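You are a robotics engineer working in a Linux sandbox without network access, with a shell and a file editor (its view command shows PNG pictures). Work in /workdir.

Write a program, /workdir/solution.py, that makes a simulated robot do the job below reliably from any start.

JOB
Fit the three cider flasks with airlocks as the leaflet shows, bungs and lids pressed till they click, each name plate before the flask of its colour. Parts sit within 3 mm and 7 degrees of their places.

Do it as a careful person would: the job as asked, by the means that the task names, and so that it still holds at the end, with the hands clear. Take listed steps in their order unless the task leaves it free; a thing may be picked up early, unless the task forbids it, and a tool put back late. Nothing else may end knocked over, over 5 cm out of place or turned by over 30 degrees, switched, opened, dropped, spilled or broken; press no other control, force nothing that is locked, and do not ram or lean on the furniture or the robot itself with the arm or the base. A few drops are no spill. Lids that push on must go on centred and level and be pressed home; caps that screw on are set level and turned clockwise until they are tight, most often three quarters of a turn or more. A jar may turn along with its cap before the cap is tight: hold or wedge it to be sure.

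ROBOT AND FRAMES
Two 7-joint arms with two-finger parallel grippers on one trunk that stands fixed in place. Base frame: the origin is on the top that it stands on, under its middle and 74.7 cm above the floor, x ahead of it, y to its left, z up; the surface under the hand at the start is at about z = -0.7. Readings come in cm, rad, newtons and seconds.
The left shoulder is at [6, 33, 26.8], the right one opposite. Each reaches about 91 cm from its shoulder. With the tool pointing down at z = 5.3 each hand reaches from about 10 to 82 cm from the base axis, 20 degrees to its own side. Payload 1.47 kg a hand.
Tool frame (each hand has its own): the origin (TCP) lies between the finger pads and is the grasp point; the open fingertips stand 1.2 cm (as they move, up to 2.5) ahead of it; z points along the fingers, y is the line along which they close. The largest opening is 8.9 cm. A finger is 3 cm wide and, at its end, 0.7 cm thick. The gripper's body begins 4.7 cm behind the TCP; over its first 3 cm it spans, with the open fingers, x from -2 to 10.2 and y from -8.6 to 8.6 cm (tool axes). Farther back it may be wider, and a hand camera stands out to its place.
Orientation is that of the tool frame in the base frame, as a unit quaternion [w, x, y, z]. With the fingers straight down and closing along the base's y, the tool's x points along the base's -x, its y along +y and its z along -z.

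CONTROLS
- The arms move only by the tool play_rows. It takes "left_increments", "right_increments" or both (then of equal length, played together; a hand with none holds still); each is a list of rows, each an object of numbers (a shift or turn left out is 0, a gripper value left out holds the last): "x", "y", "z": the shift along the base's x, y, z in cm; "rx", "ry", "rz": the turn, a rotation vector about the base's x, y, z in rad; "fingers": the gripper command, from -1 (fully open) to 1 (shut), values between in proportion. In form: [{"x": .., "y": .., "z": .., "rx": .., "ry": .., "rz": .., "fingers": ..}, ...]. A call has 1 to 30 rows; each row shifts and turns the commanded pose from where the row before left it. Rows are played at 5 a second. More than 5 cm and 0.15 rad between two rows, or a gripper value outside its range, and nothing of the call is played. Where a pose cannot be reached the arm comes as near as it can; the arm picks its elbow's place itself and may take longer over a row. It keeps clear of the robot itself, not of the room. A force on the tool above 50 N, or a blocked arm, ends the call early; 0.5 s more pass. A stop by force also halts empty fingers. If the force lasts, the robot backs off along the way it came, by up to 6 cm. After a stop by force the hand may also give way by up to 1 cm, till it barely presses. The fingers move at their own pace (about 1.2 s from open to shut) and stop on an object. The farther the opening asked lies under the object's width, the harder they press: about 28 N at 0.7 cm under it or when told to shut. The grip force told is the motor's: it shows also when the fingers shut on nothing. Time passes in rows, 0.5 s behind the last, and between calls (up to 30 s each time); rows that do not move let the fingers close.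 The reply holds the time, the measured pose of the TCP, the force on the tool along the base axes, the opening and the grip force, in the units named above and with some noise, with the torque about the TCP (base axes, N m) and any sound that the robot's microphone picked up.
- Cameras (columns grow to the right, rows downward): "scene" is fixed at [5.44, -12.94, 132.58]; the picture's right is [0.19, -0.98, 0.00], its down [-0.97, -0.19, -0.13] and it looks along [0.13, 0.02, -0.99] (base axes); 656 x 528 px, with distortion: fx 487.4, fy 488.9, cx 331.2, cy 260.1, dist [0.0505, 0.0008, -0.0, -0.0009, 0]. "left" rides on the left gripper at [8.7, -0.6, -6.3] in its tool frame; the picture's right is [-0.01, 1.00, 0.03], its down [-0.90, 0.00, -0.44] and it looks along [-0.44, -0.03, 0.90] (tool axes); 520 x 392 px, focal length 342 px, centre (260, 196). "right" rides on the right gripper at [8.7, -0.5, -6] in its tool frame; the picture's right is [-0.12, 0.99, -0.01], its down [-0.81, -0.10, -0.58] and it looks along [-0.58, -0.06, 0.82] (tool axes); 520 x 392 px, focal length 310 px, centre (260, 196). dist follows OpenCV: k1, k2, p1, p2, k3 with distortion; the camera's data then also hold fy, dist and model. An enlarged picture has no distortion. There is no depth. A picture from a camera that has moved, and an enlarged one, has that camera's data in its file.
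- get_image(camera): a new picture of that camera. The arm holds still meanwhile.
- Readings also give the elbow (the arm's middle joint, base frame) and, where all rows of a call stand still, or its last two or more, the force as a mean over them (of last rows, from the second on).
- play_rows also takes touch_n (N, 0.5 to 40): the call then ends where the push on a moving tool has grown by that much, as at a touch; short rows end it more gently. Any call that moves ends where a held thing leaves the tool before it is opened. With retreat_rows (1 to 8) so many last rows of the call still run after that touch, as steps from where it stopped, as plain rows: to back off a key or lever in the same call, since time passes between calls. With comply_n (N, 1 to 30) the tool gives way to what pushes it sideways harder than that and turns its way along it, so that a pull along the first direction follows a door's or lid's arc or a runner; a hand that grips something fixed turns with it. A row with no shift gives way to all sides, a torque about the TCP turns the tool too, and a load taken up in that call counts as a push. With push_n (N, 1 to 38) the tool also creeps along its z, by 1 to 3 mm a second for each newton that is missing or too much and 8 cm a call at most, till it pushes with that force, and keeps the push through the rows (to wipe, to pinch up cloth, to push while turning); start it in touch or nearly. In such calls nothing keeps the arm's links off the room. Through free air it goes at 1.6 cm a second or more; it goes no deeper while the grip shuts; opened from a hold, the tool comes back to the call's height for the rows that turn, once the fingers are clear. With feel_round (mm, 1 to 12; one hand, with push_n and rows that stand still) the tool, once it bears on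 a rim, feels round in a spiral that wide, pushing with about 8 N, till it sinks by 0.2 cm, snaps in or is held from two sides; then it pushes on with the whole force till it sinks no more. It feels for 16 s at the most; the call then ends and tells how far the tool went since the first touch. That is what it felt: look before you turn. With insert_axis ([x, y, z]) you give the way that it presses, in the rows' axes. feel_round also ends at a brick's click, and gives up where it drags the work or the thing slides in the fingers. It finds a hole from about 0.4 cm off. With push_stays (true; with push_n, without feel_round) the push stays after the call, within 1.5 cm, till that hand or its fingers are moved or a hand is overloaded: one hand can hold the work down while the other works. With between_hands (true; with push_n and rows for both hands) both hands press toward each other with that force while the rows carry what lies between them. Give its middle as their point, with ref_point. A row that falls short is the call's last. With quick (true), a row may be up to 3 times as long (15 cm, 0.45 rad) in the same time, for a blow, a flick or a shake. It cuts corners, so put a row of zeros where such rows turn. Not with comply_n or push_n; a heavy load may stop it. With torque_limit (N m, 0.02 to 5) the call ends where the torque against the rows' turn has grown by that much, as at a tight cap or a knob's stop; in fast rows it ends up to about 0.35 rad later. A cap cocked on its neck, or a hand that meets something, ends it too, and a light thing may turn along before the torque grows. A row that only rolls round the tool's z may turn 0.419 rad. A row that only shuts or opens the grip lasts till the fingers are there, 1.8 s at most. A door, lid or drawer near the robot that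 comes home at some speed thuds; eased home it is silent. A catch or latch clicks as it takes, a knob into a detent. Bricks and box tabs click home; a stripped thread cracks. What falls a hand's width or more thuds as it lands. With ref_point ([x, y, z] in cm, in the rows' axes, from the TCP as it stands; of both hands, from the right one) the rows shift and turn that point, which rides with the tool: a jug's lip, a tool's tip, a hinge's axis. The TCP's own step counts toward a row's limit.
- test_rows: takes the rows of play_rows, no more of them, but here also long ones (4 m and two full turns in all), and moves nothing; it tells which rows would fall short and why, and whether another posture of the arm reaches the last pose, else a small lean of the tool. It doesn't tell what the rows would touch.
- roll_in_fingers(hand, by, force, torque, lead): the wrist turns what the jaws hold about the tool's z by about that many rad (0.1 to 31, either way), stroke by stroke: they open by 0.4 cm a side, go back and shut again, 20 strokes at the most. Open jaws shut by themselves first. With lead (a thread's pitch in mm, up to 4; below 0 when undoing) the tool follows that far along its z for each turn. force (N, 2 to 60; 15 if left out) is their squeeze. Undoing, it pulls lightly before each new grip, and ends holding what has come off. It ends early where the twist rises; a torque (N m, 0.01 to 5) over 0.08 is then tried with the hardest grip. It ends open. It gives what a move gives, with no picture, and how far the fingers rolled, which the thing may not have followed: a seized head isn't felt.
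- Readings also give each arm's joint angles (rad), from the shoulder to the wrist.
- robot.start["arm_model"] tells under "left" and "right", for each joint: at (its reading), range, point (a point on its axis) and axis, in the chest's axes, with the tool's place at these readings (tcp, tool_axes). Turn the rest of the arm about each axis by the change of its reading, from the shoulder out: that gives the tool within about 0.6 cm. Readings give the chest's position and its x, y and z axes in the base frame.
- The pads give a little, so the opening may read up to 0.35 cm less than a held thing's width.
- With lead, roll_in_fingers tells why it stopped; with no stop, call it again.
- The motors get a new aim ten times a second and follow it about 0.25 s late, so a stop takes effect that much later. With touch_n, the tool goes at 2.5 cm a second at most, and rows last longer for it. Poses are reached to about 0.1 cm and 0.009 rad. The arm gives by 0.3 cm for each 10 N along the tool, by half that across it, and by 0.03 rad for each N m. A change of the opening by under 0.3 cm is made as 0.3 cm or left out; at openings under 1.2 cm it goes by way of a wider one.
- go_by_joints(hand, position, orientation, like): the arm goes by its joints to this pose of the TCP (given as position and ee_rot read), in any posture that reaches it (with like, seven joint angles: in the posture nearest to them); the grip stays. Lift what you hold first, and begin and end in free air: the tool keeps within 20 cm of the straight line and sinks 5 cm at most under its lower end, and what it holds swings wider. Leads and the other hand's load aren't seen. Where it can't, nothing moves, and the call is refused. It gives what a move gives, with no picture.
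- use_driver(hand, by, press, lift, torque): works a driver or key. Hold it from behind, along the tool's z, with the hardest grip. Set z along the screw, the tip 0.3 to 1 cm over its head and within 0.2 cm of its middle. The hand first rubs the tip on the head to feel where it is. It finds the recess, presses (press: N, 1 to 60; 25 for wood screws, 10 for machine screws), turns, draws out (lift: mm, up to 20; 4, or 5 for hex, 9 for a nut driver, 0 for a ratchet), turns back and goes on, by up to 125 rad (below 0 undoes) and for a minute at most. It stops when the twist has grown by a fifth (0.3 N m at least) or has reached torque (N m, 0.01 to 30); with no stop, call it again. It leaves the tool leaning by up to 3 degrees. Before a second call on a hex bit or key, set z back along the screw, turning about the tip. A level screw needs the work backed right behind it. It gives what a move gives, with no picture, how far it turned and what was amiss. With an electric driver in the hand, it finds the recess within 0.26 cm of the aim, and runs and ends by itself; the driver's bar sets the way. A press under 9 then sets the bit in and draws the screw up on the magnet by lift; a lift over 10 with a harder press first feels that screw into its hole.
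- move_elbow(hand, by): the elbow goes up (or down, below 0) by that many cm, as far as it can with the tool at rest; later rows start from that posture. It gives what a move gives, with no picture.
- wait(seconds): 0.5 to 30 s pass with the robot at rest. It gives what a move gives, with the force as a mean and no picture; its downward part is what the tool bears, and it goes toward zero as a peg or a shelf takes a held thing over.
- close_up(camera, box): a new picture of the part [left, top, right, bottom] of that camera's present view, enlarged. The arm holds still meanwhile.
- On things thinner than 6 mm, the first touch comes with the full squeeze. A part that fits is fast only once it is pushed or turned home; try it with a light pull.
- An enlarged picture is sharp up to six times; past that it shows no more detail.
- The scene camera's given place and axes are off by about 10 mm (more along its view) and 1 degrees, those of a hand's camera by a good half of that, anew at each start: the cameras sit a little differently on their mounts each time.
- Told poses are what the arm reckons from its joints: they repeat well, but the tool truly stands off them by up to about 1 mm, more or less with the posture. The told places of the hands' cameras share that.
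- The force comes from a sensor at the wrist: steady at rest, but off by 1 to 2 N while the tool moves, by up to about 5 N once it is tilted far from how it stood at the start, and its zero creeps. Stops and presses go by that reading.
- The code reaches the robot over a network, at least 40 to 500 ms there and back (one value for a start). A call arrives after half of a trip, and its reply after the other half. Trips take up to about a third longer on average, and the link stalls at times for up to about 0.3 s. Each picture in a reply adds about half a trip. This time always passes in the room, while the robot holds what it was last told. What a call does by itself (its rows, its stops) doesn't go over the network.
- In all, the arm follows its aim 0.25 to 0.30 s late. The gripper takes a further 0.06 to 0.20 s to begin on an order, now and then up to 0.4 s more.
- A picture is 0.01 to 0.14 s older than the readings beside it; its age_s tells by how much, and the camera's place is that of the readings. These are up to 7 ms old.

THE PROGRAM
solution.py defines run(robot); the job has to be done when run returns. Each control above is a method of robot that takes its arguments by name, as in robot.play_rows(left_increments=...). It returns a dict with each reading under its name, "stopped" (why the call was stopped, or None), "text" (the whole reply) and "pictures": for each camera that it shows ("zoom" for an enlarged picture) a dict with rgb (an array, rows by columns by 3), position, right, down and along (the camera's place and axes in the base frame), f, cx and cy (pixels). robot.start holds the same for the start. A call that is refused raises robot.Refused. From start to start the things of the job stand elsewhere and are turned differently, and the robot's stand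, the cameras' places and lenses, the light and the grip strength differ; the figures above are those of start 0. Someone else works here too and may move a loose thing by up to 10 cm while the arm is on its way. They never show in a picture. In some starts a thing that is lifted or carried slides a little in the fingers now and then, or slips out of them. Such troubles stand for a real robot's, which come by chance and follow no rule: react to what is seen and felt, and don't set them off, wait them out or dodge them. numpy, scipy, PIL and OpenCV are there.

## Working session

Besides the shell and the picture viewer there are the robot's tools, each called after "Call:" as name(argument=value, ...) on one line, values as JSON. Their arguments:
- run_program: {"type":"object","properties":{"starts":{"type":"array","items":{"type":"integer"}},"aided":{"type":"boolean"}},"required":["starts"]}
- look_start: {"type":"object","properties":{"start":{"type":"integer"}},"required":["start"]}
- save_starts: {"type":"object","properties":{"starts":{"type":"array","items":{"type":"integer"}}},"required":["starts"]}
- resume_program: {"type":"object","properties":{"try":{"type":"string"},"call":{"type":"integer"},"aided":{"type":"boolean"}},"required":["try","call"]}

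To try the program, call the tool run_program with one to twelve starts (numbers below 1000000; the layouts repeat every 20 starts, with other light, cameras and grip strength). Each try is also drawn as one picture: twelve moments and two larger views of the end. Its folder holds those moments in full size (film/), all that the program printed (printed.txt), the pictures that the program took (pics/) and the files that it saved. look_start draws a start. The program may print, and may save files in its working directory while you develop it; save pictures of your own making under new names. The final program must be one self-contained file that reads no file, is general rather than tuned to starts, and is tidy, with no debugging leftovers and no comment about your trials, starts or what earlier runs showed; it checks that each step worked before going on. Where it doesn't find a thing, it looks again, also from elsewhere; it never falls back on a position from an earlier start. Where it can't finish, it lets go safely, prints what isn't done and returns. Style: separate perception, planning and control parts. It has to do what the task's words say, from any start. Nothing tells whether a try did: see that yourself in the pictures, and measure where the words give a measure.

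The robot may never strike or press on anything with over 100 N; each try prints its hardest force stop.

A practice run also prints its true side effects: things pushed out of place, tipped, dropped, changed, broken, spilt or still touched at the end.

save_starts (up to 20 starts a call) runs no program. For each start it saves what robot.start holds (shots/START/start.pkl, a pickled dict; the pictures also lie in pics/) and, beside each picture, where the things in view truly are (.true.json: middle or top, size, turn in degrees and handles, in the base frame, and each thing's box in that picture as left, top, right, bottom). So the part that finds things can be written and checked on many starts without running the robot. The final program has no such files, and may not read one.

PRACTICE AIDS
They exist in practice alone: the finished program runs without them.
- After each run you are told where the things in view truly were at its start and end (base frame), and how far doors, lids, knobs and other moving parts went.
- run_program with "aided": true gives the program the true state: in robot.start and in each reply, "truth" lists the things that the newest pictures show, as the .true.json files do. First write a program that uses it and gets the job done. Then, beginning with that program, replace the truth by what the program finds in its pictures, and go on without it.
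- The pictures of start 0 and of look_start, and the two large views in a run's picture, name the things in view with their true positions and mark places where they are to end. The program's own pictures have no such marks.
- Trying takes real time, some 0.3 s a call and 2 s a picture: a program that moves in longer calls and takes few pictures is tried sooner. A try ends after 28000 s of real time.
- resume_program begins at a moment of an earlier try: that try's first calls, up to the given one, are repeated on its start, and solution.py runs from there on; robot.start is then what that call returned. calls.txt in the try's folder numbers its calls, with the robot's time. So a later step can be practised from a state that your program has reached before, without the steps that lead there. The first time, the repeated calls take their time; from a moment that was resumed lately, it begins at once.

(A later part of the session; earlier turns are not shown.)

```bash
cd /workdir; ls; wc -l src/*; cat src/40_control.py
```

```text
data
dev
pics
runs
shots
solution.py
src
start0
tmp
    93 src/00_head.py
   295 src/10_models.py
   203 src/15_robot.py
   267 src/20_perception.py
   191 src/25_finding.py
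   222 src/27_parts.py
   107 src/28_near.py
   486 src/30_planning.py
   551 src/40_control.py
  2415 total
# ======================================================================================
# Control: the arms and their cameras
# ======================================================================================

TOUCH = 4.0  # the least force that is told from the sensor's noise
LEAST_STIFFNESS = 10.0  # of an outstretched arm, in N for each cm


class Setback(Exception):
    """A step did not work out; what comes next depends on what is then seen."""


class Refusal(Setback):
    """The robot has not begun a move."""


class Driver:
    """Moves one arm at a time, and keeps the other one out of its way."""

    def __init__(self, robot, world):
        self.robot, self.world = robot, world
        self.arms = [Arm(side, robot.start) for side in ("left", "right")]
        self.clicks = 0

    def other(self, arm):
        return self.arms[arm is self.arms[0]]

    def space(self, arm, opening, **details):
        return working_space(self.world, self.arms, arm, opening, **details)

    def call(self, control, **arguments):
        """Runs a control that moves, and takes in its readings."""
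        try:
            reply = getattr(self.robot, control)(**arguments)
        except self.robot.Refused as refusal:
            raise Refusal(f"{control} was refused: {refusal}") from refusal
        self.clicks += any(sound in str(reply.get("heard")) for sound in ("snap", "click"))
        for arm in self.arms:
            arm.read(reply)
        for arm in self.arms:
            if arm.load and not arm.is_gripping:
                lost, arm.load = replace(arm.load, pose=arm.tool @ arm.load.pose), None
                self.world.lose(lost)
                raise Setback(f"the {lost.shape.name} has left the fingers")
        return reply

    def look(self, arm):
        picture = self.robot.get_image(camera=arm.side)["pictures"][arm.side]
        other = self.other(arm)
        return View(picture, arm, np.vstack([MAST, arm.link_spheres(arm.posture), other.spheres(other.posture)]))

    def play(self, arm, rows, **options):
        for first in range(0, len(rows), 30):
            reply = self.call("play_rows", **{f"{arm.side}_increments": rows[first:first + 30]}, **options)
            if reply["stopped"]:
                break
        return reply

    def set_fingers(self, arm, opening):
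        self.play(arm, [{"fingers": float(np.clip(1 - 2 * opening / FULL_OPENING, -1, 1))}] * 2)

    def move(self, arm, goal, stride=3.0, **options):
        """Takes the tool straight to a pose. Returns whether nothing stopped it."""
        poses = [arm.tool, *straight_line(arm.tool, goal, stride)]
        steps = [np.concatenate(difference(*pair)).tolist() for pair in itertools.pairwise(poses)]
        rows = [dict(zip(("x", "y", "z", "rx", "ry", "rz"), step)) for step in steps]
        return not self.play(arm, rows, **options)["stopped"]

    def arrive(self, arm, goal, gently=False, play=0.25):
        """Takes the tool through free air to a pose, and makes sure that it gets there."""
        for _ in range(3):
            unhindered = self.move(arm, goal, 0.5, touch_n=TOUCH) if gently else self.move(arm, goal)
            shift, turn = difference(arm.tool, goal)
            if length(shift) < play and length(turn) < 0.12 * play:
                return
            if not unhindered:
                break
        raise Setback(f"the {arm.side} hand is held up {length(shift):.1f} cm from its aim")

    def reach(self, arm, goal, gently=False):
        """The same on the way down to a part or a place, noting the way back."""
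        arm.way_back.append(arm.tool)
        self.arrive(arm, goal, gently)

    def back_out(self, arm, keep=0):
        """Retraces the way by which the hand has come down, but for its first so many legs."""
        for goal in arm.way_back[keep:][::-1]:
            self.arrive(arm, goal, play=0.8)
            arm.way_back.pop()

    def sink(self, arm, goal, force):
        """Goes down through a pose until a force is met. Returns how far above the pose the tool ends.

        If the force is not met, what the arm has not followed of the move is taken back.
        """
        aim = shifted(-(0.4 + force / LEAST_STIFFNESS) * Z) @ goal
        if self.move(arm, aim, 0.25, touch_n=force):
            self.play(arm, [{"z": (arm.tool[2, 3] - aim[2, 3]).item() / 3}] * 3)
        return arm.tool[2, 3] - goal[2, 3]

    def swing(self, arm, posture):
        tool = arm.tool_at(posture)
        x, y, z, w = Rotation.from_matrix(tool[:3, :3]).as_quat().tolist()
        reply = self.call("go_by_joints", hand=arm.side, position=tool[:3, 3].tolist(),
                          orientation=[w, x, y, z], like=posture.tolist())
        if reply["stopped"]:
            raise Setback(reply["stopped"])

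    def travel(self, arm, posture):
        """Takes an arm to a posture by its joints, at cruise level."""
        self.back_out(arm)
        other = self.other(arm)
        space = Space(self.world, arm, other.spheres(other.posture), arm.opening, arm.load)
        for choice in range(3):
            for route in itertools.islice(space.routes(arm.posture, posture), choice, choice + 1):
                with suppress(Refusal):
                    for stop in route:
                        self.swing(arm, stop)
                    return
        arm.shunned.append(posture)
        raise Setback(f"the {arm.side} arm has no free way")

    def park(self, arm):
        if arm.way_back or np.abs(arm.posture - arm.parking).max() > 0.3:
            self.travel(arm, arm.parking)

    def bring(self, arm, posture):
        self.park(self.other(arm))
        self.travel(arm, posture)

    def enter(self, visit):
        self.bring(visit.arm, visit.entry_posture)
        self.reach(visit.arm, visit.look)


# ======================================================================================
# Control: looking round
# ======================================================================================

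# Whence the rack is looked at: the bearing in its frame, the angle from the vertical, and the picture's top.
RACK_SIGHTS = np.radians([(0, 35, 90), (90, 40, 90), (180, 35, 90), (-90, 15, 0)])
MOST_LOOKS = 16  # in one search


class Scout:
    """Takes the pictures from which the world is known."""

    def __init__(self, driver):
        self.driver, self.world, self.arms = driver, driver.world, driver.arms
        self.losses_searched = 0

    def look_at(self, target, direction, distance, upward=np.zeros(3), arms=None):
        """A list with a view of a target by the handiest arm; it is empty if no arm can take one."""
        for arm in arms or sorted(self.arms, key=lambda arm: abs(length((target - arm.shoulder)[:2]) - 35)):
            for posture in self.driver.space(arm, arm.opening).viewpoints(target, direction, distance, upward)[:9:8]:
                with suppress(Setback):
                    self.driver.bring(arm, posture)
                    return [self.driver.look(arm)]
        return []

    def locate_rack(self):
        """Looks out from high up until the rack is found. Returns the views."""
        headings, views = {arm: min(arm.heading, 25) for arm in self.arms}, []
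        for turn, pitch in ((0, -12), (35, -12), (0, -30), (0, 10), (70, -12)):
            for arm in sorted(self.arms, key=lambda arm: -arm.tool[2, 3]):
                with suppress(Setback):
                    self.driver.bring(arm, lookout(arm, headings[arm] + turn, pitch))
                    arm.parking = arm.parking if turn else arm.posture
                    views.append(self.driver.look(arm))
            self.world.rack = views and find_rack(views, self.arms, self.world.fixtures)
            if self.world.rack:
                return views
        raise Setback("the rack is not to be seen")

    def study_rack(self, views, swerve):
        """Adds views from all round the rack, and calibrates the cameras on it."""
        rack = self.world.rack
        for arm in sorted(self.arms, key=lambda arm: -length(arm.shoulder - rack.middle)):
            for bearing, slant, top in RACK_SIGHTS:
                direction = np.cos(slant) * Z + np.sin(slant) * level_direction(bearing + swerve)
                direction, upward = np.array([direction, level_direction(top)]) @ rack.pose[:3, :3].T
                views += self.look_at(rack.middle, direction, 46, upward, [arm])
        self.world.rack = calibrate(rack, views, self.world.screens())

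    def feel_bench(self, views):
        """Finds the height of the bench by touch, and makes the cameras agree with it."""
        driver, world, opening, height = self.driver, self.world, 2.0, 1.2
        for visit in itertools.islice(bench_visits(world, self.arms, opening, height), 3):
            with suppress(Setback):
                driver.set_fingers(visit.arm, opening)
                driver.enter(visit)
                driver.reach(visit.arm, visit.goal, gently=True)
                error = driver.sink(visit.arm, shifted(-height * Z) @ visit.goal, 1.5 * TOUCH)
                driver.back_out(visit.arm)
                if abs(error) < 0.7:
                    for thing in [world.rack, *world.loose]:
                        thing.pose = shifted(error * Z) @ thing.pose
                    world.rack = calibrate(world.rack, views, world.screens(), rise=0.0)
                    return

    def survey(self):
        """Finds the rack and all that lies about. Returns the kind of name plate for each flask."""
        world = self.world
        world.fixtures = [Thing(ARM_FOOT, shifted(arm.shoulder * (1, 1, 0))) for arm in self.arms]
        world.fixtures.append(Thing(MAST_FOOT, np.eye(4)))
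        views = self.locate_rack()
        world.fixtures.append(Thing(WALL, world.rack.pose))
        for arm in self.arms:
            arm.parking = parking(world, arm)
        for swerve in (0.0, 0.6, -0.6):
            self.study_rack(views, swerve)
            if plates := match_plates(views, world):
                self.search(list(views), FURNITURE)
                self.feel_bench(views)
                return plates
        raise Setback("the colours of the flasks can't be told apart")

    def search(self, views, furniture=()):
        """Looks over the bench until all parts, and any furniture asked for, are found or no place is left.

        It begins with two looks at each place where something has lately gone missing.
        """
        def looks_at(place, radius=6):
            return sum(length(place - spot) < radius for spot in tried)

        world, tried = self.world, []
        losses, self.losses_searched = world.losses[self.losses_searched:], len(world.losses)
        for count in range(MOST_LOOKS + 1):
            targets = [loss for loss in losses if looks_at(loss, 12) < 2]
            if not targets or count == MOST_LOOKS:
                doubtful = take_stock(world, views) if views else []
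                world.admit([thing for thing in doubtful if thing.shape in KINDS and looks_at(thing.middle) > 2])
                wants_parts = any(map(world.missing, KINDS))
                unsure = [thing.middle for thing in doubtful
                          if world.missing(thing.shape) and looks_at(thing.middle) <= 2 * (thing.shape in KINDS)]
                unseen = least_seen(views, world, 2.5 if wants_parts else 1.0, tried, losses)
                targets = unsure + unseen if count % 3 < 2 else unseen + unsure
                if count == MOST_LOOKS or not (targets and any(map(world.missing, [*KINDS, *furniture]))):
                    break
            tried.append(targets[0])
            away = unit((targets[0] - world.rack.middle) * (1, 1, 0))
            views += self.look_at(targets[0], Z + 0.2 * away + 0.3 * level_direction(2.4 * count), 46)
        world.admit(doubtful)


# ======================================================================================
# Control: moving the parts
# ======================================================================================

SEATING_PLAY = 0.35  # how far above its place a part may seem to stop and still be in it
SEEN_PLAY = 0.5  # and how far from it it may seem to the camera
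CENTRE_PLAY = 0.22  # the same for a part that nothing centres
SEEN_TILT = 0.12
HELD_PRESS = 28.0  # with more than this, a part slides in the fingers
BEFORE_SLOT = 0.8  # how far in front of its slot a plate is stood to be gripped anew


class Fitter:
    """Carries out one transfer."""

    def __init__(self, driver, transfer):
        self.driver, self.world, self.transfer = driver, driver.world, transfer
        self.arm, self.kind, self.width = transfer.pick.arm, transfer.part.shape, transfer.grasp.width
        self.origin = transfer.pick

    def part_at(self, visit):
        """The part as it stands when the hand is at the goal of a visit."""
        return replace(self.transfer.part, pose=visit.goal @ inverse(self.transfer.grasp.pose))

    def has_room(self, visit, play):
        space = self.driver.space(self.arm, (self.width, self.width + play), ignore=[self.transfer.part])
        return space.hand_room(np.array([visit.above, visit.goal])).min() > -HAND_MARGIN

    def look_at_part(self, expected):
        """Returns the part's pose as it is seen now, provided that it is near the expected one."""
        part = self.transfer.part
        follow_up(self.world, self.driver.look(self.arm), part)
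        seen = replace(part, pose=nearest_spin(part, expected))
        is_gone = part not in self.world.loose or length(seen.corners - expected.corners).max() > 1.2
        if is_gone or seen.pose[:3, 2] @ expected.pose[:3, 2] < 0.97:
            raise Setback(f"the {self.kind.name} does not lie as it was seen")
        return seen.pose

    def take(self):
        """Comes down on the part, with a last look just before the fingers pass it, and grips it."""
        driver, arm, part = self.driver, self.arm, self.transfer.part
        driver.back_out(arm)
        driver.set_fingers(arm, self.width + PICK_PLAY)
        driver.enter(self.origin)
        planned = self.part_at(self.origin)
        pose = self.look_at_part(planned)
        self.origin = self.origin.moved(pose @ inverse(planned.pose))
        if not self.has_room(self.origin, PICK_PLAY):
            raise Setback(f"the fingers have no room beside the {self.kind.name}")
        poses = np.array(straight_line(self.origin.look, self.origin.above, 0.5))
        driver.reach(arm, poses[part.distance(carried(poses, fingertip(arm.opening) * Z)) > 0.8][-1], gently=True)
        if not has_stayed(part, driver.look(arm), self.world):
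            self.world.lose(part)
            raise Setback(f"the {self.kind.name} has been moved")
        driver.arrive(arm, self.origin.above, gently=True)
        driver.reach(arm, self.origin.goal, gently=True)
        self.world.loose.remove(part)
        self.grip(replace(part, pose=pose))

    def grip(self, part):
        """Closes the fingers on a part, which centres it between them."""
        driver, arm = self.driver, self.arm
        driver.set_fingers(arm, self.width - self.kind.squeeze)
        if not (arm.is_gripping and -0.8 < arm.opening - self.width < 0.45):
            self.world.lose(part)
            driver.set_fingers(arm, self.width + PICK_PLAY)
            raise Setback(f"the fingers have not closed on the {self.kind.name}")
        in_hand = inverse(arm.tool) @ part.pose
        arm.load = replace(part, pose=shifted(-replace(part, pose=in_hand).middle * Y) @ in_hand)

    def corrected(self, planned, view, held, at_rack):
        """A visit, corrected by where a view shows the held part and, if it goes there, the rack."""
        self.arm.load = replace(held, pose=inverse(view.tool) @ held.pose)
        offset = rack_offset(view, self.world, held) if at_rack else np.eye(4)
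        goal = offset @ self.part_at(planned).pose @ inverse(self.arm.load.pose)
        visit = planned.moved(goal @ inverse(planned.goal))
        visit.above = shifted(planned.above[:3, 3] - planned.goal[:3, 3]) @ goal
        if at_rack and not self.has_room(visit, PLACE_PLAY):
            raise Setback(f"the {self.kind.name} sits too far askew in the fingers")
        return visit

    def line_up(self, planned, at_rack):
        """Brings the held part over its place, as the camera sees both. Returns the corrected visit."""
        driver, arm = self.driver, self.arm
        driver.reach(arm, planned.above, gently=not at_rack)
        for _ in range(3):
            view = driver.look(arm)
            held = find_held(replace(arm.load, pose=view.tool @ arm.load.pose), view)
            visit = self.corrected(planned, view, held, at_rack)
            shift, turn = difference(arm.tool, visit.above)
            driver.move(arm, visit.above, 1.0)
            if length(shift) < 0.4 and length(turn) < 0.05:
                break
        return visit

    def square_up(self, planned):
        """Stands a plate that is held by its faces on the board and grips it anew. Returns the corrected visit.

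        The camera sees it edge-on, and can't tell how it has swung on the way.
        """
        driver, arm, seat = self.driver, self.arm, self.transfer.seat
        stand = planned.moved(shifted(self.kind.depth * seat.scale * Z - BEFORE_SLOT * seat.pose[:3, 1]))
        driver.reach(arm, stand.above)
        arm.way_back.append(arm.tool)
        driver.sink(arm, stand.goal, TOUCH)
        self.let_go()
        driver.move(arm, stand.goal, 1.0)
        self.grip(self.part_at(stand))
        view = driver.look(arm)
        return self.corrected(planned, view, find_standing(self.part_at(stand), view, self.world), at_rack=True)

    def let_go(self):
        self.arm.load = None
        self.driver.set_fingers(self.arm, max(self.width, self.arm.opening) + PLACE_PLAY)

    def set_down(self, planned):
        """Rests the part on the bench, or in the place from which it was taken."""
        driver, arm = self.driver, self.arm
        driver.enter(planned)
        visit = self.line_up(planned, at_rack=False)
        arm.way_back.append(arm.tool)
        for _ in range(3):
            if driver.sink(arm, visit.goal, TOUCH) < SEATING_PLAY:
                break
        self.let_go()
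        self.world.loose.append(self.part_at(planned))

    def lower(self, goal):
        """Lowers the held part, harder if it catches on a rim. Returns how far above its place it stops."""
        height = self.driver.sink(self.arm, goal, TOUCH)
        return height if height < SEATING_PLAY else self.driver.sink(self.arm, goal, 2 * TOUCH)

    def insert(self, planned):
        """Puts the held part into its place, feeling round for it if need be. Returns whether it is in."""
        driver, arm, kind = self.driver, self.arm, self.kind
        goal = self.line_up(planned, at_rack=True).goal
        arm.way_back.append(arm.tool)
        if kind.let_go:
            return driver.move(arm, goal, 0.4, touch_n=TOUCH) and driver.move(arm, goal)
        height = self.lower(goal)
        if not SEATING_PLAY < height < kind.depth + SEATING_PLAY:
            return height < SEATING_PLAY
        driver.play(arm, [{}] * 10, push_n=min(kind.press + 2, HELD_PRESS), feel_round=5, insert_axis=[0, 0, -1])
        return arm.tool[2, 3] - goal[2, 3] < max(SEATING_PLAY, 0.4 * kind.depth)

    def insert_edge_on(self, planned):
        """The same for a plate that is held by its faces, which is tried at several places along its slot.

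        If it stops half way in, it has swung in the fingers.
        """
        driver, arm, seat = self.driver, self.arm, self.transfer.seat
        visit, depth = self.square_up(planned), self.kind.depth * seat.scale
        for along in (0.0, 0.3, -0.3, 0.6, -0.6):
            goal = shifted(along * seat.pose[:3, 0]) @ visit.goal
            over = shifted((depth + 0.5) * Z) @ goal
            driver.move(arm, shifted((over[2, 3] - arm.tool[2, 3]) * Z) @ arm.tool)
            arm.way_back[-1] = shifted(Z) @ over
            driver.move(arm, over, 0.5)
            height = self.lower(goal)
            if height < depth - 0.25:
                break
        return height < SEATING_PLAY

    def press_home(self):
        """Presses on the part's closed top with the fingertips."""
        driver, arm, part = self.driver, self.arm, self.transfer.seat
        opening, tool = 1.5, arm.tool
        corner = -PAD_WIDTH / 2 * np.clip(tool[2, 0] / 0.2, -1, 1)
        tip = carried(tool, (corner, 0, fingertip(opening)))
        tip[2] = Thing(finger_shape(opening), tool).corners[:, 2].min()
        touching = shifted(part.to_world(self.kind.height * Z) - tip) @ tool
        driver.arrive(arm, shifted((touching[2, 3] + 1.2 - tool[2, 3]) * Z) @ tool)
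        arm.way_back[2:] = [arm.tool]
        driver.set_fingers(arm, opening)
        if arm.is_gripping:
            self.let_go()
            raise Setback(f"the {self.kind.name} stands too high to be pressed")
        driver.arrive(arm, shifted(1.2 * Z) @ touching)
        arm.way_back.append(arm.tool)
        driver.sink(arm, touching, self.kind.press)

    def check_seated(self):
        """Looks whether the part is in its seat; if not, it counts as loose or lost again."""
        seat = self.transfer.seat
        self.driver.back_out(self.arm, keep=1)
        found = find_seated(seat, self.driver.look(self.arm), self.world)
        if not found:
            self.world.lose(seat)
            raise Setback(f"the {self.kind.name} is not where it was left")
        is_off = length(found.middle - seat.middle) > (SEEN_PLAY if self.kind.press else CENTRE_PLAY)
        if self.kind.clicks or is_off or found.pose[2, 2] < np.cos(SEEN_TILT):
            self.world.loose.append(found)
            raise Setback(f"the {self.kind.name} is not home")

    def seat(self):
        """Puts the part into its seat, and makes sure that it is home: by its click if it has one."""
        def has_clicked():
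            return self.kind.clicks and driver.clicks > clicks

        driver, arm, place = self.driver, self.arm, self.transfer.place
        driver.enter(place)
        clicks = driver.clicks
        insert = self.insert_edge_on if self.width < EDGE_ON_WIDTH else self.insert
        for _ in range(3):
            driver.back_out(arm, keep=1)
            if insert(place) or has_clicked():
                break
        else:
            raise Setback(f"the {self.kind.name} does not go into its place")
        if self.kind.press and not has_clicked():
            driver.sink(arm, arm.tool, min(self.kind.press, HELD_PRESS))
        self.let_go()
        if self.kind.clicks and not has_clicked():
            with suppress(Setback):
                self.press_home()
        if not has_clicked():
            self.check_seated()


# ======================================================================================
# Control: the job
# ======================================================================================

FLASK_ORDER = (1, 0, 2)  # the middle flask is the hardest to get at once the others are fitted
ATTEMPTS = 6


class Job:
    """Works through the leaflet's steps."""

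    def __init__(self, robot):
        self.world = World()
        self.driver = Driver(robot, self.world)
        self.scout = Scout(self.driver)

    def attempt(self, kind, flask):
        """Makes one transfer towards filling a seat. Returns False if there is none to be made."""
        world, driver = self.world, self.driver
        if len(world.losses) > self.scout.losses_searched or not world.parts(kind):
            self.scout.search([])
        transfer = next_transfer(world, driver.arms, world.seat(kind, flask))
        if not transfer:
            return False
        fitter = Fitter(driver, transfer)
        try:
            fitter.take()
            if transfer.seat:
                fitter.seat()
                world.fitted[kind, flask] = transfer.seat
                fitter.arm.shunned.clear()
            else:
                fitter.set_down(transfer.place)
            driver.back_out(fitter.arm)
        except Setback as setback:
            print(f"Setback: {setback}.")
            fitter.arm.shunned.append(fitter.arm.posture)
            self.recover(fitter)
        return True

    def recover(self, fitter):
        """Puts back what is still held, and lifts the hand clear."""
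        for _ in range(3):
            with suppress(Setback):
                if fitter.arm.load:
                    fitter.set_down(fitter.origin)
                self.driver.back_out(fitter.arm)
                return
        raise Setback(f"the {fitter.arm.side} hand can't be got clear")

    def fill(self, kind, flask):
        for _ in range(ATTEMPTS):
            if (kind, flask) in self.world.fitted or not self.attempt(kind, flask):
                break

    def work(self):
        """Goes round the flasks twice in each step, as a seat may be easier to fill once other parts are gone."""
        plates = self.scout.survey()
        for flask in 2 * FLASK_ORDER:
            self.fill(plates[flask], flask)
        for step, kind in enumerate(AIRLOCK):
            for flask in 2 * FLASK_ORDER:
                if step == 0 or (AIRLOCK[step - 1], flask) in self.world.fitted:
                    self.fill(kind, flask)

    def withdraw(self):
        for arm in self.driver.arms:
            with suppress(Setback):
                self.driver.park(arm)

    def report(self):
        undone = []
        for flask, where in enumerate(("left", "middle", "right")):
            for name, kinds in [("name plate", PLATES)] + [(kind.name, [kind]) for kind in AIRLOCK]:
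                if not any((kind, flask) in self.world.fitted for kind in kinds):
                    undone.append(f"the {name} of the {where} flask")
        print("Not done: " + ", ".join(undone) + "." if undone else "All three flasks are fitted.")


def run(robot):
    job = Job(robot)
    try:
        job.work()
    except Setback as setback:
        print(f"Giving up: {setback}.")
    job.withdraw()
    job.report()
```

```bash
cd /workdir; cat src/00_head.py src/10_models.py src/15_robot.py
```

```text
"""Fits three cider flasks with their name plates and airlocks.

The file has five parts: geometry, models of the things and of the robot, perception,
planning and control. Lengths are in cm, angles in rad, forces in N, and poses are
4 x 4 matrices in the base frame unless said otherwise.
"""
import itertools
from contextlib import suppress
from dataclasses import dataclass, field, replace
from functools import cache, cached_property

import cv2
import numpy as np
from scipy.spatial.transform import Rotation

# ======================================================================================
# Geometry
# ======================================================================================

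X, Y, Z = np.eye(3)
inverse = np.linalg.inv


def length(vectors):
    return np.sqrt(np.einsum("...i,...i", vectors, vectors))


def unit(vectors):
    return vectors / np.maximum(length(vectors), 1e-9)[..., None]


def wrapped(angles):
    return (angles + np.pi) % (2 * np.pi) - np.pi


def full_circle(count):
    return np.arange(count) * 2 * np.pi / count


def level_direction(angles):
    return np.stack([np.cos(angles), np.sin(angles), np.zeros_like(angles)], axis=-1)


def shifted(offset):
    """The translation by an offset, or by each of many."""
    offset = np.asarray(offset, float)
    pose = np.tile(np.eye(4), offset.shape[:-1] + (1, 1))
    pose[..., :3, 3] = offset
    return pose


def turned(axis, angle=1.0):
    """The rotation about an axis by an angle, or by each of many."""
    vector = np.asarray(axis, float) * np.asarray(angle, float)[..., None]
    pose = np.tile(np.eye(4), vector.shape[:-1] + (1, 1))
    if vector.size:
        matrices = Rotation.from_rotvec(vector.reshape(-1, 3)).as_matrix()
        pose[..., :3, :3] = matrices.reshape(vector.shape + (3,))
    return pose


def from_axes(axes, position):
    """The pose whose x, y and z axes are given."""
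    return shifted(position) @ turned(Rotation.from_matrix(np.transpose(axes)).as_rotvec())


def carried(pose, points):
    """Points given in the frame of a pose, or of each of many, seen from outside it."""
    points = np.asarray(points, float)
    offset = pose[..., :3, 3] if points.ndim == 1 else pose[..., None, :3, 3]
    return points @ np.swapaxes(pose[..., :3, :3], -1, -2) + offset


def difference(start, goal):
    """The shift and the rotation vector that lead from one pose to another."""
    turn = Rotation.from_matrix(goal[:3, :3] @ start[:3, :3].T).as_rotvec()
    return goal[:3, 3] - start[:3, 3], turn


def nudged(pose, shift, turn):
    """A pose shifted, and turned about its own origin."""
    origin = pose[:3, 3]
    return shifted(origin + shift) @ turned(turn) @ shifted(-origin) @ pose


def straight_line(start, goal, stride, swing=0.1):
    """Evenly spaced poses from just after start up to goal."""
    shift, turn = difference(start, goal)
    count = int(np.ceil(max(length(shift) / stride, length(turn) / swing, 1e-6)))
    shares = np.arange(1, count + 1)[:, None] / count
    return list(nudged(start, shares * shift, shares * turn))


# ======================================================================================
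# Models: the things of the job, at their nominal size
# ======================================================================================


def line(start, end, spacing=1.0):
    """Samples of a straight edge, each a point and a tangent."""
    start, end = np.asarray(start, float), np.asarray(end, float)
    count = int(np.clip(round(length(end - start) / spacing), 1, 24))
    points = start + (np.arange(count)[:, None] + 0.5) / count * (end - start)
    return np.hstack([points, np.tile(unit(end - start), (count, 1))])


def circle(diameter, z, x=0.0, y=0.0, spacing=0.4):
    angles = full_circle(int(np.clip(round(np.pi * diameter / spacing), 8, 36)))
    points = level_direction(angles) * diameter / 2 + (x, y, z)
    return np.hstack([points, level_direction(angles + np.pi / 2)])


def rectangle(xs, ys, z, spacing=1.0):
    corners = [(xs[i], ys[j], z) for i, j in ((0, 0), (1, 0), (1, 1), (0, 1), (0, 0))]
    return np.vstack([line(a, b, spacing) for a, b in zip(corners, corners[1:])])


def carried_edges(pose, edges):
    return np.hstack([carried(pose, edges[:, :3]), edges[:, 3:] @ pose[:3, :3].T])


def covered_aside(body, eye, edges, gaps):
    """For each gap and edge, whether the eye sees the body at that distance on both sides of the edge."""
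    rays = edges[:, :3] - eye
    aside = np.multiply.outer(np.outer(gaps, (-1, 1)), unit(np.cross(edges[:, 3:], rays)))
    probes = eye + 5 * (rays + aside).reshape(-1, 3)
    return body.hides(eye, probes, 0.0).reshape(len(gaps), 2, -1).all(axis=1)


@dataclass(eq=False)
class Solid:
    """A box, or a drum along its own z; its outline is sampled if it has a spacing."""

    frame: np.ndarray
    half: np.ndarray
    is_round: bool
    spacing: float

    @cached_property
    def inward(self):
        return inverse(self.frame)

    @cached_property
    def corners(self):
        if self.is_round:
            ring = level_direction(full_circle(16))
            signs = np.vstack([ring - Z, ring + Z])
        else:
            signs = np.array(list(itertools.product((-1, 1), repeat=3)))
        return carried(self.frame, signs * self.half)

    @cached_property
    def creases(self):
        x, y, z = self.half
        if self.is_round:
            return [circle(2 * x, level, spacing=self.spacing) for level in (-z, z)]
        faces = [rectangle((-x, x), (-y, y), level, self.spacing) for level in (-z, z)]
        return faces + [line((a, b, -z), (a, b, z), self.spacing) for a in (-x, x) for b in (-y, y)]

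    def outline(self, eye):
        """The creases, and for a drum the two flanks, that bound the solid as an eye sees it."""
        edges = list(self.creases)
        if self.is_round:
            x, y, _ = carried(self.inward, eye)
            radius, _, z = self.half
            aside = np.arccos(radius / max(np.hypot(x, y), radius))
            for foot in radius * level_direction(np.arctan2(y, x) + np.array([-aside, aside])):
                edges.append(line(foot - z * Z, foot + z * Z, self.spacing))
        edges = carried_edges(self.frame, np.vstack(edges))
        return edges[~covered_aside(self, eye, edges, [0.005])[0]]

    def distance(self, points):
        local = carried(self.inward, points)
        beyond = np.abs(local) - self.half
        if self.is_round:
            beyond = beyond[:, 1:]
            beyond[:, 0] = length(local[:, :2]) - self.half[0]
        return length(np.maximum(beyond, 0)) + np.minimum(beyond.max(axis=1), 0)

    def hides(self, eye, points, grown):
        """Whether the solid, grown by a margin, lies between an eye and each point."""
        eye = carried(self.inward, eye)
        rays = carried(self.inward, points) - eye + 1e-9
        half = self.half + grown
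        first, second = (-half - eye) / rays, (half - eye) / rays
        enter, leave = np.minimum(first, second), np.maximum(first, second)
        if self.is_round:
            square = length(rays[:, :2]) ** 2
            nearest = -(rays[:, :2] @ eye[:2]) / square
            chord = nearest ** 2 - (eye[:2] @ eye[:2] - half[0] ** 2) / square
            chord = np.sign(chord) * np.sqrt(np.abs(chord))
            enter[:, 0], leave[:, 0] = nearest - chord, nearest + chord
        return np.maximum(enter.max(axis=1), 0) < np.minimum(leave.min(axis=1), 1)


def box(xs, ys, zs, spacing=0.0, frame=np.eye(4)):
    limits = np.array([xs, ys, zs], float)
    return Solid(frame @ shifted(limits.mean(axis=1)), np.ptp(limits, axis=1) / 2, False, spacing)


def drum(diameter, zs, x=0.0, y=0.0, spacing=0.0):
    half = np.array([diameter, diameter, zs[1] - zs[0]]) / 2
    return Solid(shifted((x, y, np.mean(zs))), half, True, spacing)


def around(middle, size):
    return middle - size / 2, middle + size / 2


@dataclass(eq=False)
class Shape:
    """A union of solids with marks, which are further edges on its surface."""

    name: str
    solids: list
    marks: list = field(default_factory=list)

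    @cached_property
    def corners(self):
        return np.vstack([solid.corners for solid in self.solids])

    @cached_property
    def middle(self):
        return (self.corners.min(axis=0) + self.corners.max(axis=0)) / 2

    @cached_property
    def radius(self):
        return length(self.corners - self.middle).max()

    def carried(self, frame):
        """The shape moved, or stretched, by a matrix."""
        return Shape(self.name, [replace(solid, frame=frame @ solid.frame) for solid in self.solids],
                     [carried_edges(frame, mark) for mark in self.marks])

    def hides(self, eye, points, grown):
        return np.any([solid.hides(eye, points, grown) for solid in self.solids], axis=0)

    def edges(self, eye, gap):
        """The outlines and marks that an eye sees, but for those that run less than a gap inside the silhouette."""
        edges = np.vstack([solid.outline(eye) for solid in self.solids if solid.spacing] + self.marks)
        edges = edges[~self.hides(eye, edges[:, :3], -0.01)]
        inside, well_inside = covered_aside(self, eye, edges, [0.005, gap])
        return edges[~inside | well_inside]


@dataclass(eq=False)
class Thing:
    """A shape at a pose and a size."""

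    shape: Shape
    pose: np.ndarray
    scale: float = 1.0

    @property
    def middle(self):
        return self.to_world(self.shape.middle)

    @property
    def radius(self):
        return self.shape.radius * self.scale

    @property
    def corners(self):
        return self.to_world(self.shape.corners)

    def to_world(self, points):
        return carried(self.pose, np.multiply(points, self.scale))

    def to_local(self, points):
        return (points - self.pose[:3, 3]) @ self.pose[:3, :3] / self.scale

    def distance(self, points):
        local = self.to_local(points)
        return self.scale * np.min([solid.distance(local) for solid in self.shape.solids], axis=0)

    def hides(self, eye, points, grown=0.0):
        return self.shape.hides(self.to_local(eye), self.to_local(points), grown)

    def edges(self, eye, gap=0.3):
        edges = self.shape.edges(self.to_local(eye), gap)
        return self.to_world(edges[:, :3]), edges[:, 3:] @ self.pose[:3, :3].T


# The rack's origin is on the table under its middle; y points to its back.
FLASK_XS = (-12.5, 0.0, 12.5)
FLASK_Y = 2.85
FLASK_WIDTH = 10.2
SLOT_Y = -6.98
BOARD_TOP = 1.6
YOKE_TOP = 15.1
NECK_TOP = 17.7
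LABEL_HEIGHT = 5.0

RACK = Shape(
    "rack",
    [box(around(0, 40.0), around(0, 17.5), (0, BOARD_TOP), 1.2),
     box(around(0, 40.0), around(FLASK_Y, 6.0), (14.25, YOKE_TOP), 1.0)]
    + [drum(1.3, (BOARD_TOP, 15.6), x, FLASK_Y) for x in (-19.0, 19.0)]
    + [drum(width, zs, x, FLASK_Y) for x in FLASK_XS for width, zs in (
        (FLASK_WIDTH, (BOARD_TOP, 10.0)), (9.2, (10.0, 11.5)), (7.2, (11.5, 13.0)), (4.3, (13.0, NECK_TOP)))]
    + [box(around(x, 2.3), around(y, 2.3), (0, 0.3)) for x in (-21.15, 21.15) for y in (-2.75, 4.15)],
    [rectangle(around(x, 4.9), around(SLOT_Y, 0.9), BOARD_TOP, 0.4) for x in FLASK_XS]
    + [circle(4.3, NECK_TOP, x, FLASK_Y, 1.0) for x in FLASK_XS])

BLOCK_SLOTS = (-7.8, 0.0, 7.8)
BLOCK_FLOOR = 0.6
BLOCK = Shape("slotted block", [box(around(0, 21.88), around(0, 5.2), (0, 1.62), 1.0)])
REST = Shape("airlock rest", [box(around(0, 18.87), around(0, 5.63), (0, 2.8), 1.0)],
             [circle(1.2, 2.8, x) for x in (-6.6, 0.0, 6.6)])
LEAFLET = Shape("leaflet", [box(around(0, 43.0), (0, 0.2), (0, 31.1), 2.0, turned(X, -0.507)),
                            box(around(0, 40.0), (8.0, 19.7), (0, 13.0)),
                            box(around(0, 40.0), (14.0, 17.0), (0, 24.0))])

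# The rack is screwed to a bench that stands against a wall; both have their origin under the rack's middle.
BENCH = Shape("bench", [box(around(0, 140.0), (-38.2, 49.8), (-0.1, 0), 3.0)])
WALL = Shape("wall", [box(around(0, 600), (48.8, 150), (-100, 200))])


@dataclass
class Grip:
    """A place where the fingers can hold a part."""

    width: float
    low: float  # how near to the part's foot the fingers reach
    cost: float = 0.0
    spin: float = 0.0  # from the part's y to the line along which they close
    aside: float = 0.0  # how far they stop short of its middle


@dataclass(eq=False, kw_only=True)
class Kind(Shape):
    """A kind of part. Its origin is in the middle of its foot."""

    tint: tuple  # redness, yellowness and brightness against the table, as logarithms of ratios
    tint_spread: tuple
    seat: tuple  # y and z of its place in the rack
    depth: float  # how far it goes into, or over, what takes it
    grips: list
    squeeze: float  # how far the fingers are told to close beyond its width
    press: float  # the force with which it is pressed home
    tilts: tuple  # at which it can lie once it has fallen over, in degrees; it is laid down at the first
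    is_round: bool = True
    clicks: bool = False
    let_go: float = 0.0  # how far above its place the fingers have to leave it

    @cached_property
    def height(self):
        """The height of its broad part."""
        return self.corners[length(self.corners[:, :2]) > 1, 2].max()


PLATES = [Kind(f"{colour} name plate",
               [box(around(0, 4.81), around(0, 0.83), (0.27, 4.6), 0.3),
                box(around(0, 4.47), around(0, 0.5), (0, 0.27), 0.3)],
               tint=tint, tint_spread=(0.17, 0.2, 0.6), seat=(SLOT_Y, 0.5), depth=1.1,
               grips=[Grip(0.8, 2.4), Grip(0.8, 2.4, 0.15, aside=1.4), Grip(4.81, 2.9, 0.2, spin=np.pi / 2)],
               squeeze=1.2, press=8, tilts=(90,), is_round=False)
          for colour, tint in (("red", (0.9, 0.17, -0.3)), ("yellow", (0.18, 0.95, 0.0)),
                               ("green", (-0.38, 0.48, -0.3)))]
NAME_HEIGHT = 2.85  # a plate bears its name on both faces
BUNG = Kind("bung",
            [drum(4.1, (1.46, 2.9), spacing=0.35), drum(3.82, (2.9, 3.03), spacing=0.35),
             drum(2.93, (0.55, 1.46), spacing=0.35), drum(2.7, (0, 0.55), spacing=0.35)],
            [circle(1.42, 3.03), circle(1.42, 0.0), circle(3.82, 3.03, spacing=0.7)],
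            tint=(0.73, 0.5, -0.2), tint_spread=(0.17, 0.2, 0.6),
            seat=(FLASK_Y, 16.2), depth=1.5, grips=[Grip(4.05, 1.85)],
            squeeze=1.5, press=40, tilts=(90, 65, 180), clicks=True)
CUP = Kind("cup",
           [drum(4.22, (2.78, 7.35), spacing=0.35), drum(0.92, (0, 2.78), spacing=0.35), drum(0.95, (7.35, 7.83))],
           [circle(3.71, 7.35), circle(0.67, 7.83)],
           tint=(0.01, 0.06, -0.3), tint_spread=(0.07, 0.09, 1.1),
           seat=(FLASK_Y, 16.6), depth=2.6, grips=[Grip(4.15, 4.3), Grip(4.15, 5.8, 0.6)],
           squeeze=0.8, press=12, tilts=(90, 164))
BELL = Kind("bell", [drum(2.47, (0, 3.42), spacing=0.25), drum(2.2, (3.42, 3.58), spacing=0.25)],
            [circle(1.9, 0.0), circle(2.2, 3.58, spacing=0.6)],
            tint=(-0.38, -0.43, -0.3), tint_spread=(0.17, 0.2, 0.6),
            seat=(FLASK_Y, 21.1), depth=3.3, grips=[Grip(2.47, 2.5), Grip(2.47, 3.15, 0.25)],
            squeeze=0.7, press=0, tilts=(90, 180), let_go=0.7)
LID = Kind("lid", [drum(4.82, (0, 1.25), spacing=0.4), drum(4.0, (1.25, 2.36), spacing=0.4)],
           [circle(4.4, 0.0), circle(4.0, 2.36, spacing=0.7)],
           tint=(0.07, 0.08, -1.1), tint_spread=(0.09, 0.11, 0.4),
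           seat=(FLASK_Y, 23.16), depth=0.8, grips=[Grip(4.3, 1.4), Grip(4.9, 0.3, 0.5)],
           squeeze=1.5, press=40, tilts=(107, 180), clicks=True)
AIRLOCK = [BUNG, CUP, BELL, LID]
KINDS = PLATES + AIRLOCK
FURNITURE = [LEAFLET, BLOCK, REST]


# ======================================================================================
# Models: the robot
# ======================================================================================

FULL_OPENING = 8.88
PAD_WIDTH = 3.1
PAD_GIVE = 0.19  # how much less than the width of a held part the opening reads
EDGE_ON_WIDTH = 1.5  # of a held part that is thinner than this, the camera sees only an edge


def beads(start, end, radius, count):
    """A row of spheres, each a centre and a radius."""
    return np.column_stack([np.linspace(start, end, count), np.full(count, radius)])


# The links of the right arm, pointing straight up, from its shoulder; each with the joint before it.
# The left arm is its mirror image.
LINKS = (
    (0, beads((0, 0, -8), (0, 0, -4), 5.2, 2)),
    (0, beads((0, 0, 0), (0, 0, 0), 6.2, 1)),
    (0, beads((0, 3.5, -3.5), (0, 3.5, -3.5), 5.0, 1)),
    (1, beads((0, 6.5, 0), (0, 7.5, 9), 5.0, 3)),
    (1, beads((0, 4.5, 12), (0, 0, 18), 5.0, 3)),
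    (2, beads((0.5, 0, 23), (5.25, 1, 29.3), 4.9, 3)),
    (3, beads((5.25, -3, 29.3), (5.25, -7, 29.3), 4.9, 2)),
    (3, beads((1, -7, 32), (-2.5, -2, 41), 4.9, 3)),
    (4, beads((-2.5, 0, 45), (-2.5, 0, 49), 4.5, 2)),
    (4, beads((-2.5, -4, 54), (-2.5, -6, 63.5), 4.0, 3)),
    (5, beads((-2.5, -2, 63.5), (-2.5, 1, 63.5), 4.4, 2)),
    (5, beads((-10.1, 0, 62), (-10.1, 0, 71), 4.4, 4)),
)
MAST = np.vstack([beads((-2, 0, 14), (-14, 0, 72), 3.0, 16), beads((-14, 0, 80), (-14, 0, 80), 8.5, 1)])
MAST_FOOT = Shape("foot of the mast", [drum(11.2, (-1, 4.0)), drum(9.0, (4.0, 9.0)),
                                       box((-16.0, 7.5), around(0, 5.6), (8.2, 11.4))])
ARM_FOOT = Shape("foot of an arm", [box((-9.6, 8.3), around(0, 13.4), (-1, 0)), drum(12.6, (0, 1.6)),
                                    drum(9.8, (1.6, 17.0)), box((-11.0, 0), around(0, 5.0), (0, 8.0))])
# The robot lets no hand come nearer to the foot of an arm than this.
ARM_GUARD = Shape("guard", [drum(13.5, (-1, 10.5), x=1.9), drum(14.8, (-1, 19.0))])


def finger_swing(opening):
    """The angle of the parallel links that carry a finger."""
    return np.arcsin((opening / 2 - 0.9) / 5.5)


def fingertip(opening):
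    """How far the fingertips stand ahead of the TCP."""
    return 5.5 * np.cos(finger_swing(opening)) - 3.0


def finger_shape(opening):
    """The two fingers in the tool frame."""
    half, tip = opening / 2, fingertip(opening)
    solids = []
    for side in (-1, 1):
        solids.append(box(around(0, PAD_WIDTH), (side * half, side * (half + 0.7)), (tip - 4.6, tip)))
        solids.append(box(around(0, 1.8), (side * (half + 0.1), side * (half + 1.35)), (tip - 5.4, tip - 0.9)))
    return Shape("fingers", solids)


def hand_spheres(opening, mount):
    """Spheres that cover the gripper and its camera, in the tool frame."""
    half, tip, swing = opening / 2, fingertip(opening), finger_swing(opening) + 0.5
    knuckle = np.array([0, 3.5 + 4.7 * np.sin(swing), 4.7 * np.cos(swing) - 9.1])
    side = np.vstack(
        [beads((x, half + 0.35, tip - 0.35), (x, half + 0.35, tip - 4.2), 0.37, 5) for x in (-1.2, 1.2)]
        + [beads((0, half + 0.35, tip - 0.35), (0, half + 0.35, tip - 0.35), 0.37, 1),
           beads((0, half + 0.7, tip - 1.5), (0, half + 0.7, tip - 3.5), 0.7, 3),
           beads((0, half + 1.1, tip - 4.6), (0, half + 2.6, tip - 6.1), 0.9, 2),
           beads(knuckle, (0, 3.5, -9.1), 0.8, 4),
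           beads((0, 2.6, -7.2), (0, 2.6, -9.5), 2.6, 2)])
    lens = carried(mount, (0, 0, -2.3))
    return np.vstack([side, side * (1, -1, 1, 1),
                      beads((0, 0, -7.0), (0, 0, -7.0), 2.5, 1),
                      beads((0, 0, -11.5), (0, 0, -17), 4.2, 3),
                      beads((-3.7, 0, -9.5), (-3.7, 0, -10.3), 2.1, 2),
                      beads(lens, lens, 2.5, 1),
                      beads((4.5, 0, -11.7), (7.5, 0, -9.8), 0.9, 3)])


def carried_spheres(pose, spheres):
    centres = carried(pose, spheres[:, :3])
    return np.concatenate([centres, np.broadcast_to(spheres[:, 3:], centres.shape[:-1] + (1,))], axis=-1)


def camera_pose(picture):
    return from_axes([picture["right"], picture["down"], picture["along"]], picture["position"])


class Arm:
    """The kinematics of an arm, its camera's mount and its latest readings."""

    def __init__(self, side, start):
        self.side = side
        self.read(start)
        model, chest = start["arm_model"][side], np.array(start["chest position"])
        self.lowest, self.highest = np.transpose(model["range"])
        undone, axes, pivots = np.eye(4), [], []
        for point, axis, angle in zip(model["point"], model["axis"], model["at"]):
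            pivots.append(carried(undone, chest + point))
            axes.append(unit(undone[:3, :3] @ axis))
            undone = shifted(pivots[-1]) @ turned(axes[-1], -angle) @ shifted(-pivots[-1]) @ undone
        self.axes, self.pivots, self.shoulder = np.array(axes), np.array(pivots), pivots[0]
        self.senses = np.sign(self.axes.sum(axis=1))
        self.upright_tool = undone @ from_axes(model["tool_axes"], chest + model["tcp"])
        self.twists = np.zeros((7, 4, 4))
        self.twists[:, :3, :3] = np.cross(np.eye(3), self.axes[:, None])
        self.twists[:, :3, 3] = np.cross(self.pivots, self.axes)
        self.mount = inverse(self.tool) @ camera_pose(start["pictures"][side])
        self.mount_error = np.eye(4)
        self.parking = self.posture
        self.shunned = []  # postures in which a step has lately failed
        self.way_back = []  # the tool poses by which it has come down from cruise level
        self.load = None  # the part in its fingers, in the tool frame

    def read(self, reply):
        w, x, y, z = reply[f"{self.side}_ee_rot"]
        turn = Rotation.from_quat([x, y, z, w]).as_rotvec()
        self.tool = shifted(reply[f"{self.side}_position"]) @ turned(turn)
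        self.posture = np.array(reply[f"{self.side}_joint angles"])
        self.opening = float(np.clip(reply[f"{self.side}_gripper_width"], 0, FULL_OPENING))
        self.is_gripping = reply[f"{self.side}_gripper_force"] > 4 and self.opening > 0.3

    @property
    def heading(self):
        """How far inward the hand stands from straight ahead of the shoulder, in degrees."""
        x, y, _ = self.tool[:3, 3] - self.shoulder
        return np.degrees(np.arctan2(y, x)) * self.senses[0]

    def frames(self, postures):
        """How each link is displaced from where it is when the arm points straight up."""
        angles = np.asarray(postures)[..., None, None]
        frames = np.eye(4) + np.sin(angles) * self.twists + (1 - np.cos(angles)) * (self.twists @ self.twists)
        for joint in range(1, 7):
            frames[..., joint, :, :] = frames[..., joint - 1, :, :] @ frames[..., joint, :, :]
        return frames

    def tool_at(self, postures):
        return self.frames(postures)[..., 6, :, :] @ self.upright_tool

    def link_spheres(self, postures):
        frames = self.frames(postures) @ shifted(self.shoulder)
        mirror = (1, self.senses[0], 1, 1)
        return np.concatenate([carried_spheres(frames[..., joint, :, :], row * mirror) for joint, row in LINKS], -2)

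    def spheres(self, posture):
        hand = carried_spheres(self.tool_at(posture), hand_spheres(self.opening, self.mount))
        return np.vstack([self.link_spheres(posture), hand])

    def slack(self, postures):
        """How far the joint nearest to the end of its range is from it."""
        return np.minimum(postures - self.lowest, self.highest - postures).min(axis=-1)

    def follow(self, posture, poses):
        """The postures of least joint motion along tool poses, or None if one is out of reach."""
        postures = []
        for pose in poses:
            for _ in range(8):
                frames = self.frames(posture)
                tool = frames[6] @ self.upright_tool
                shift, turn = difference(tool, pose)
                error = np.concatenate([shift / 30, turn])
                if length(error) < 2e-3:
                    break
                axes = np.einsum("jab,jb->ja", frames[:, :3, :3], self.axes)
                pivots = np.einsum("jab,jb->ja", frames[:, :3, :3], self.pivots) + frames[:, :3, 3]
                rates = np.hstack([np.cross(axes, tool[:3, 3] - pivots) / 30, axes])
                step = rates @ np.linalg.solve(rates.T @ rates + 1e-3 * np.eye(6), error)
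                posture = posture + step / max(1.0, np.abs(step).max() / 0.15)
            else:
                return None
            postures.append(posture)
        return np.array(postures)

    def solve(self, poses, swivels=24):
        """Postures that reach tool poses, each with the index of its pose.

        The last joint is sampled; the other six then follow in closed form.
        """
        upper, fore = self.pivots[3] - self.shoulder, self.pivots[4] - self.pivots[3]
        hands = np.asarray(poses) @ inverse(self.upright_tool)
        x, y, _ = (carried(inverse(hands), self.shoulder) - self.pivots[6]).T
        index, swivel, wrist_side, shoulder_side = (
            grid.ravel() for grid in np.meshgrid(np.arange(len(hands)), full_circle(swivels), (-1, 1), (-1, 1)))
        q7 = swivel - np.arctan2(y, x)[index]
        wrists = hands[index] @ shifted(self.pivots[6]) @ turned(Z, -q7) @ shifted(-self.pivots[6])
        span = carried(wrists, self.pivots[4]) - self.shoulder
        bend = (length(span) ** 2 - upper @ upper - fore @ fore) / (2 * length(upper) * length(fore))
        q4 = np.arctan2(upper[0], upper[2]) - np.arctan2(fore[0], fore[2]) + np.arccos(np.clip(bend, -1, 1))
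        in_forearm = carried(turned(Y, -q4), upper) + fore
        x, y, z = np.einsum("nba,nb->an", wrists[:, :3, :3], span)
        lean = in_forearm[:, 2] / np.hypot(x, z)
        q6 = wrist_side * np.arccos(np.clip(lean, -1, 1)) - np.arctan2(x, z)
        q5 = np.arctan2(0, in_forearm[:, 0]) - np.arctan2(y, x * np.cos(q6) + z * np.sin(q6))
        rest = wrists @ turned(Y, -q6) @ turned(Z, -q5) @ turned(Y, -q4)
        q1 = np.arctan2(shoulder_side * rest[:, 1, 2], shoulder_side * rest[:, 0, 2])
        q2 = shoulder_side * np.arccos(np.clip(rest[:, 2, 2], -1, 1))
        q3 = np.arctan2(shoulder_side * rest[:, 2, 1], -shoulder_side * rest[:, 2, 0])
        postures = wrapped(np.column_stack([q1, q2, q3, q4, q5, q6, q7]) * self.senses)
        valid = (np.abs(bend) < 1) & (np.abs(lean) < 1) & (self.slack(postures) > 0)
        return postures[valid], index[valid]
```

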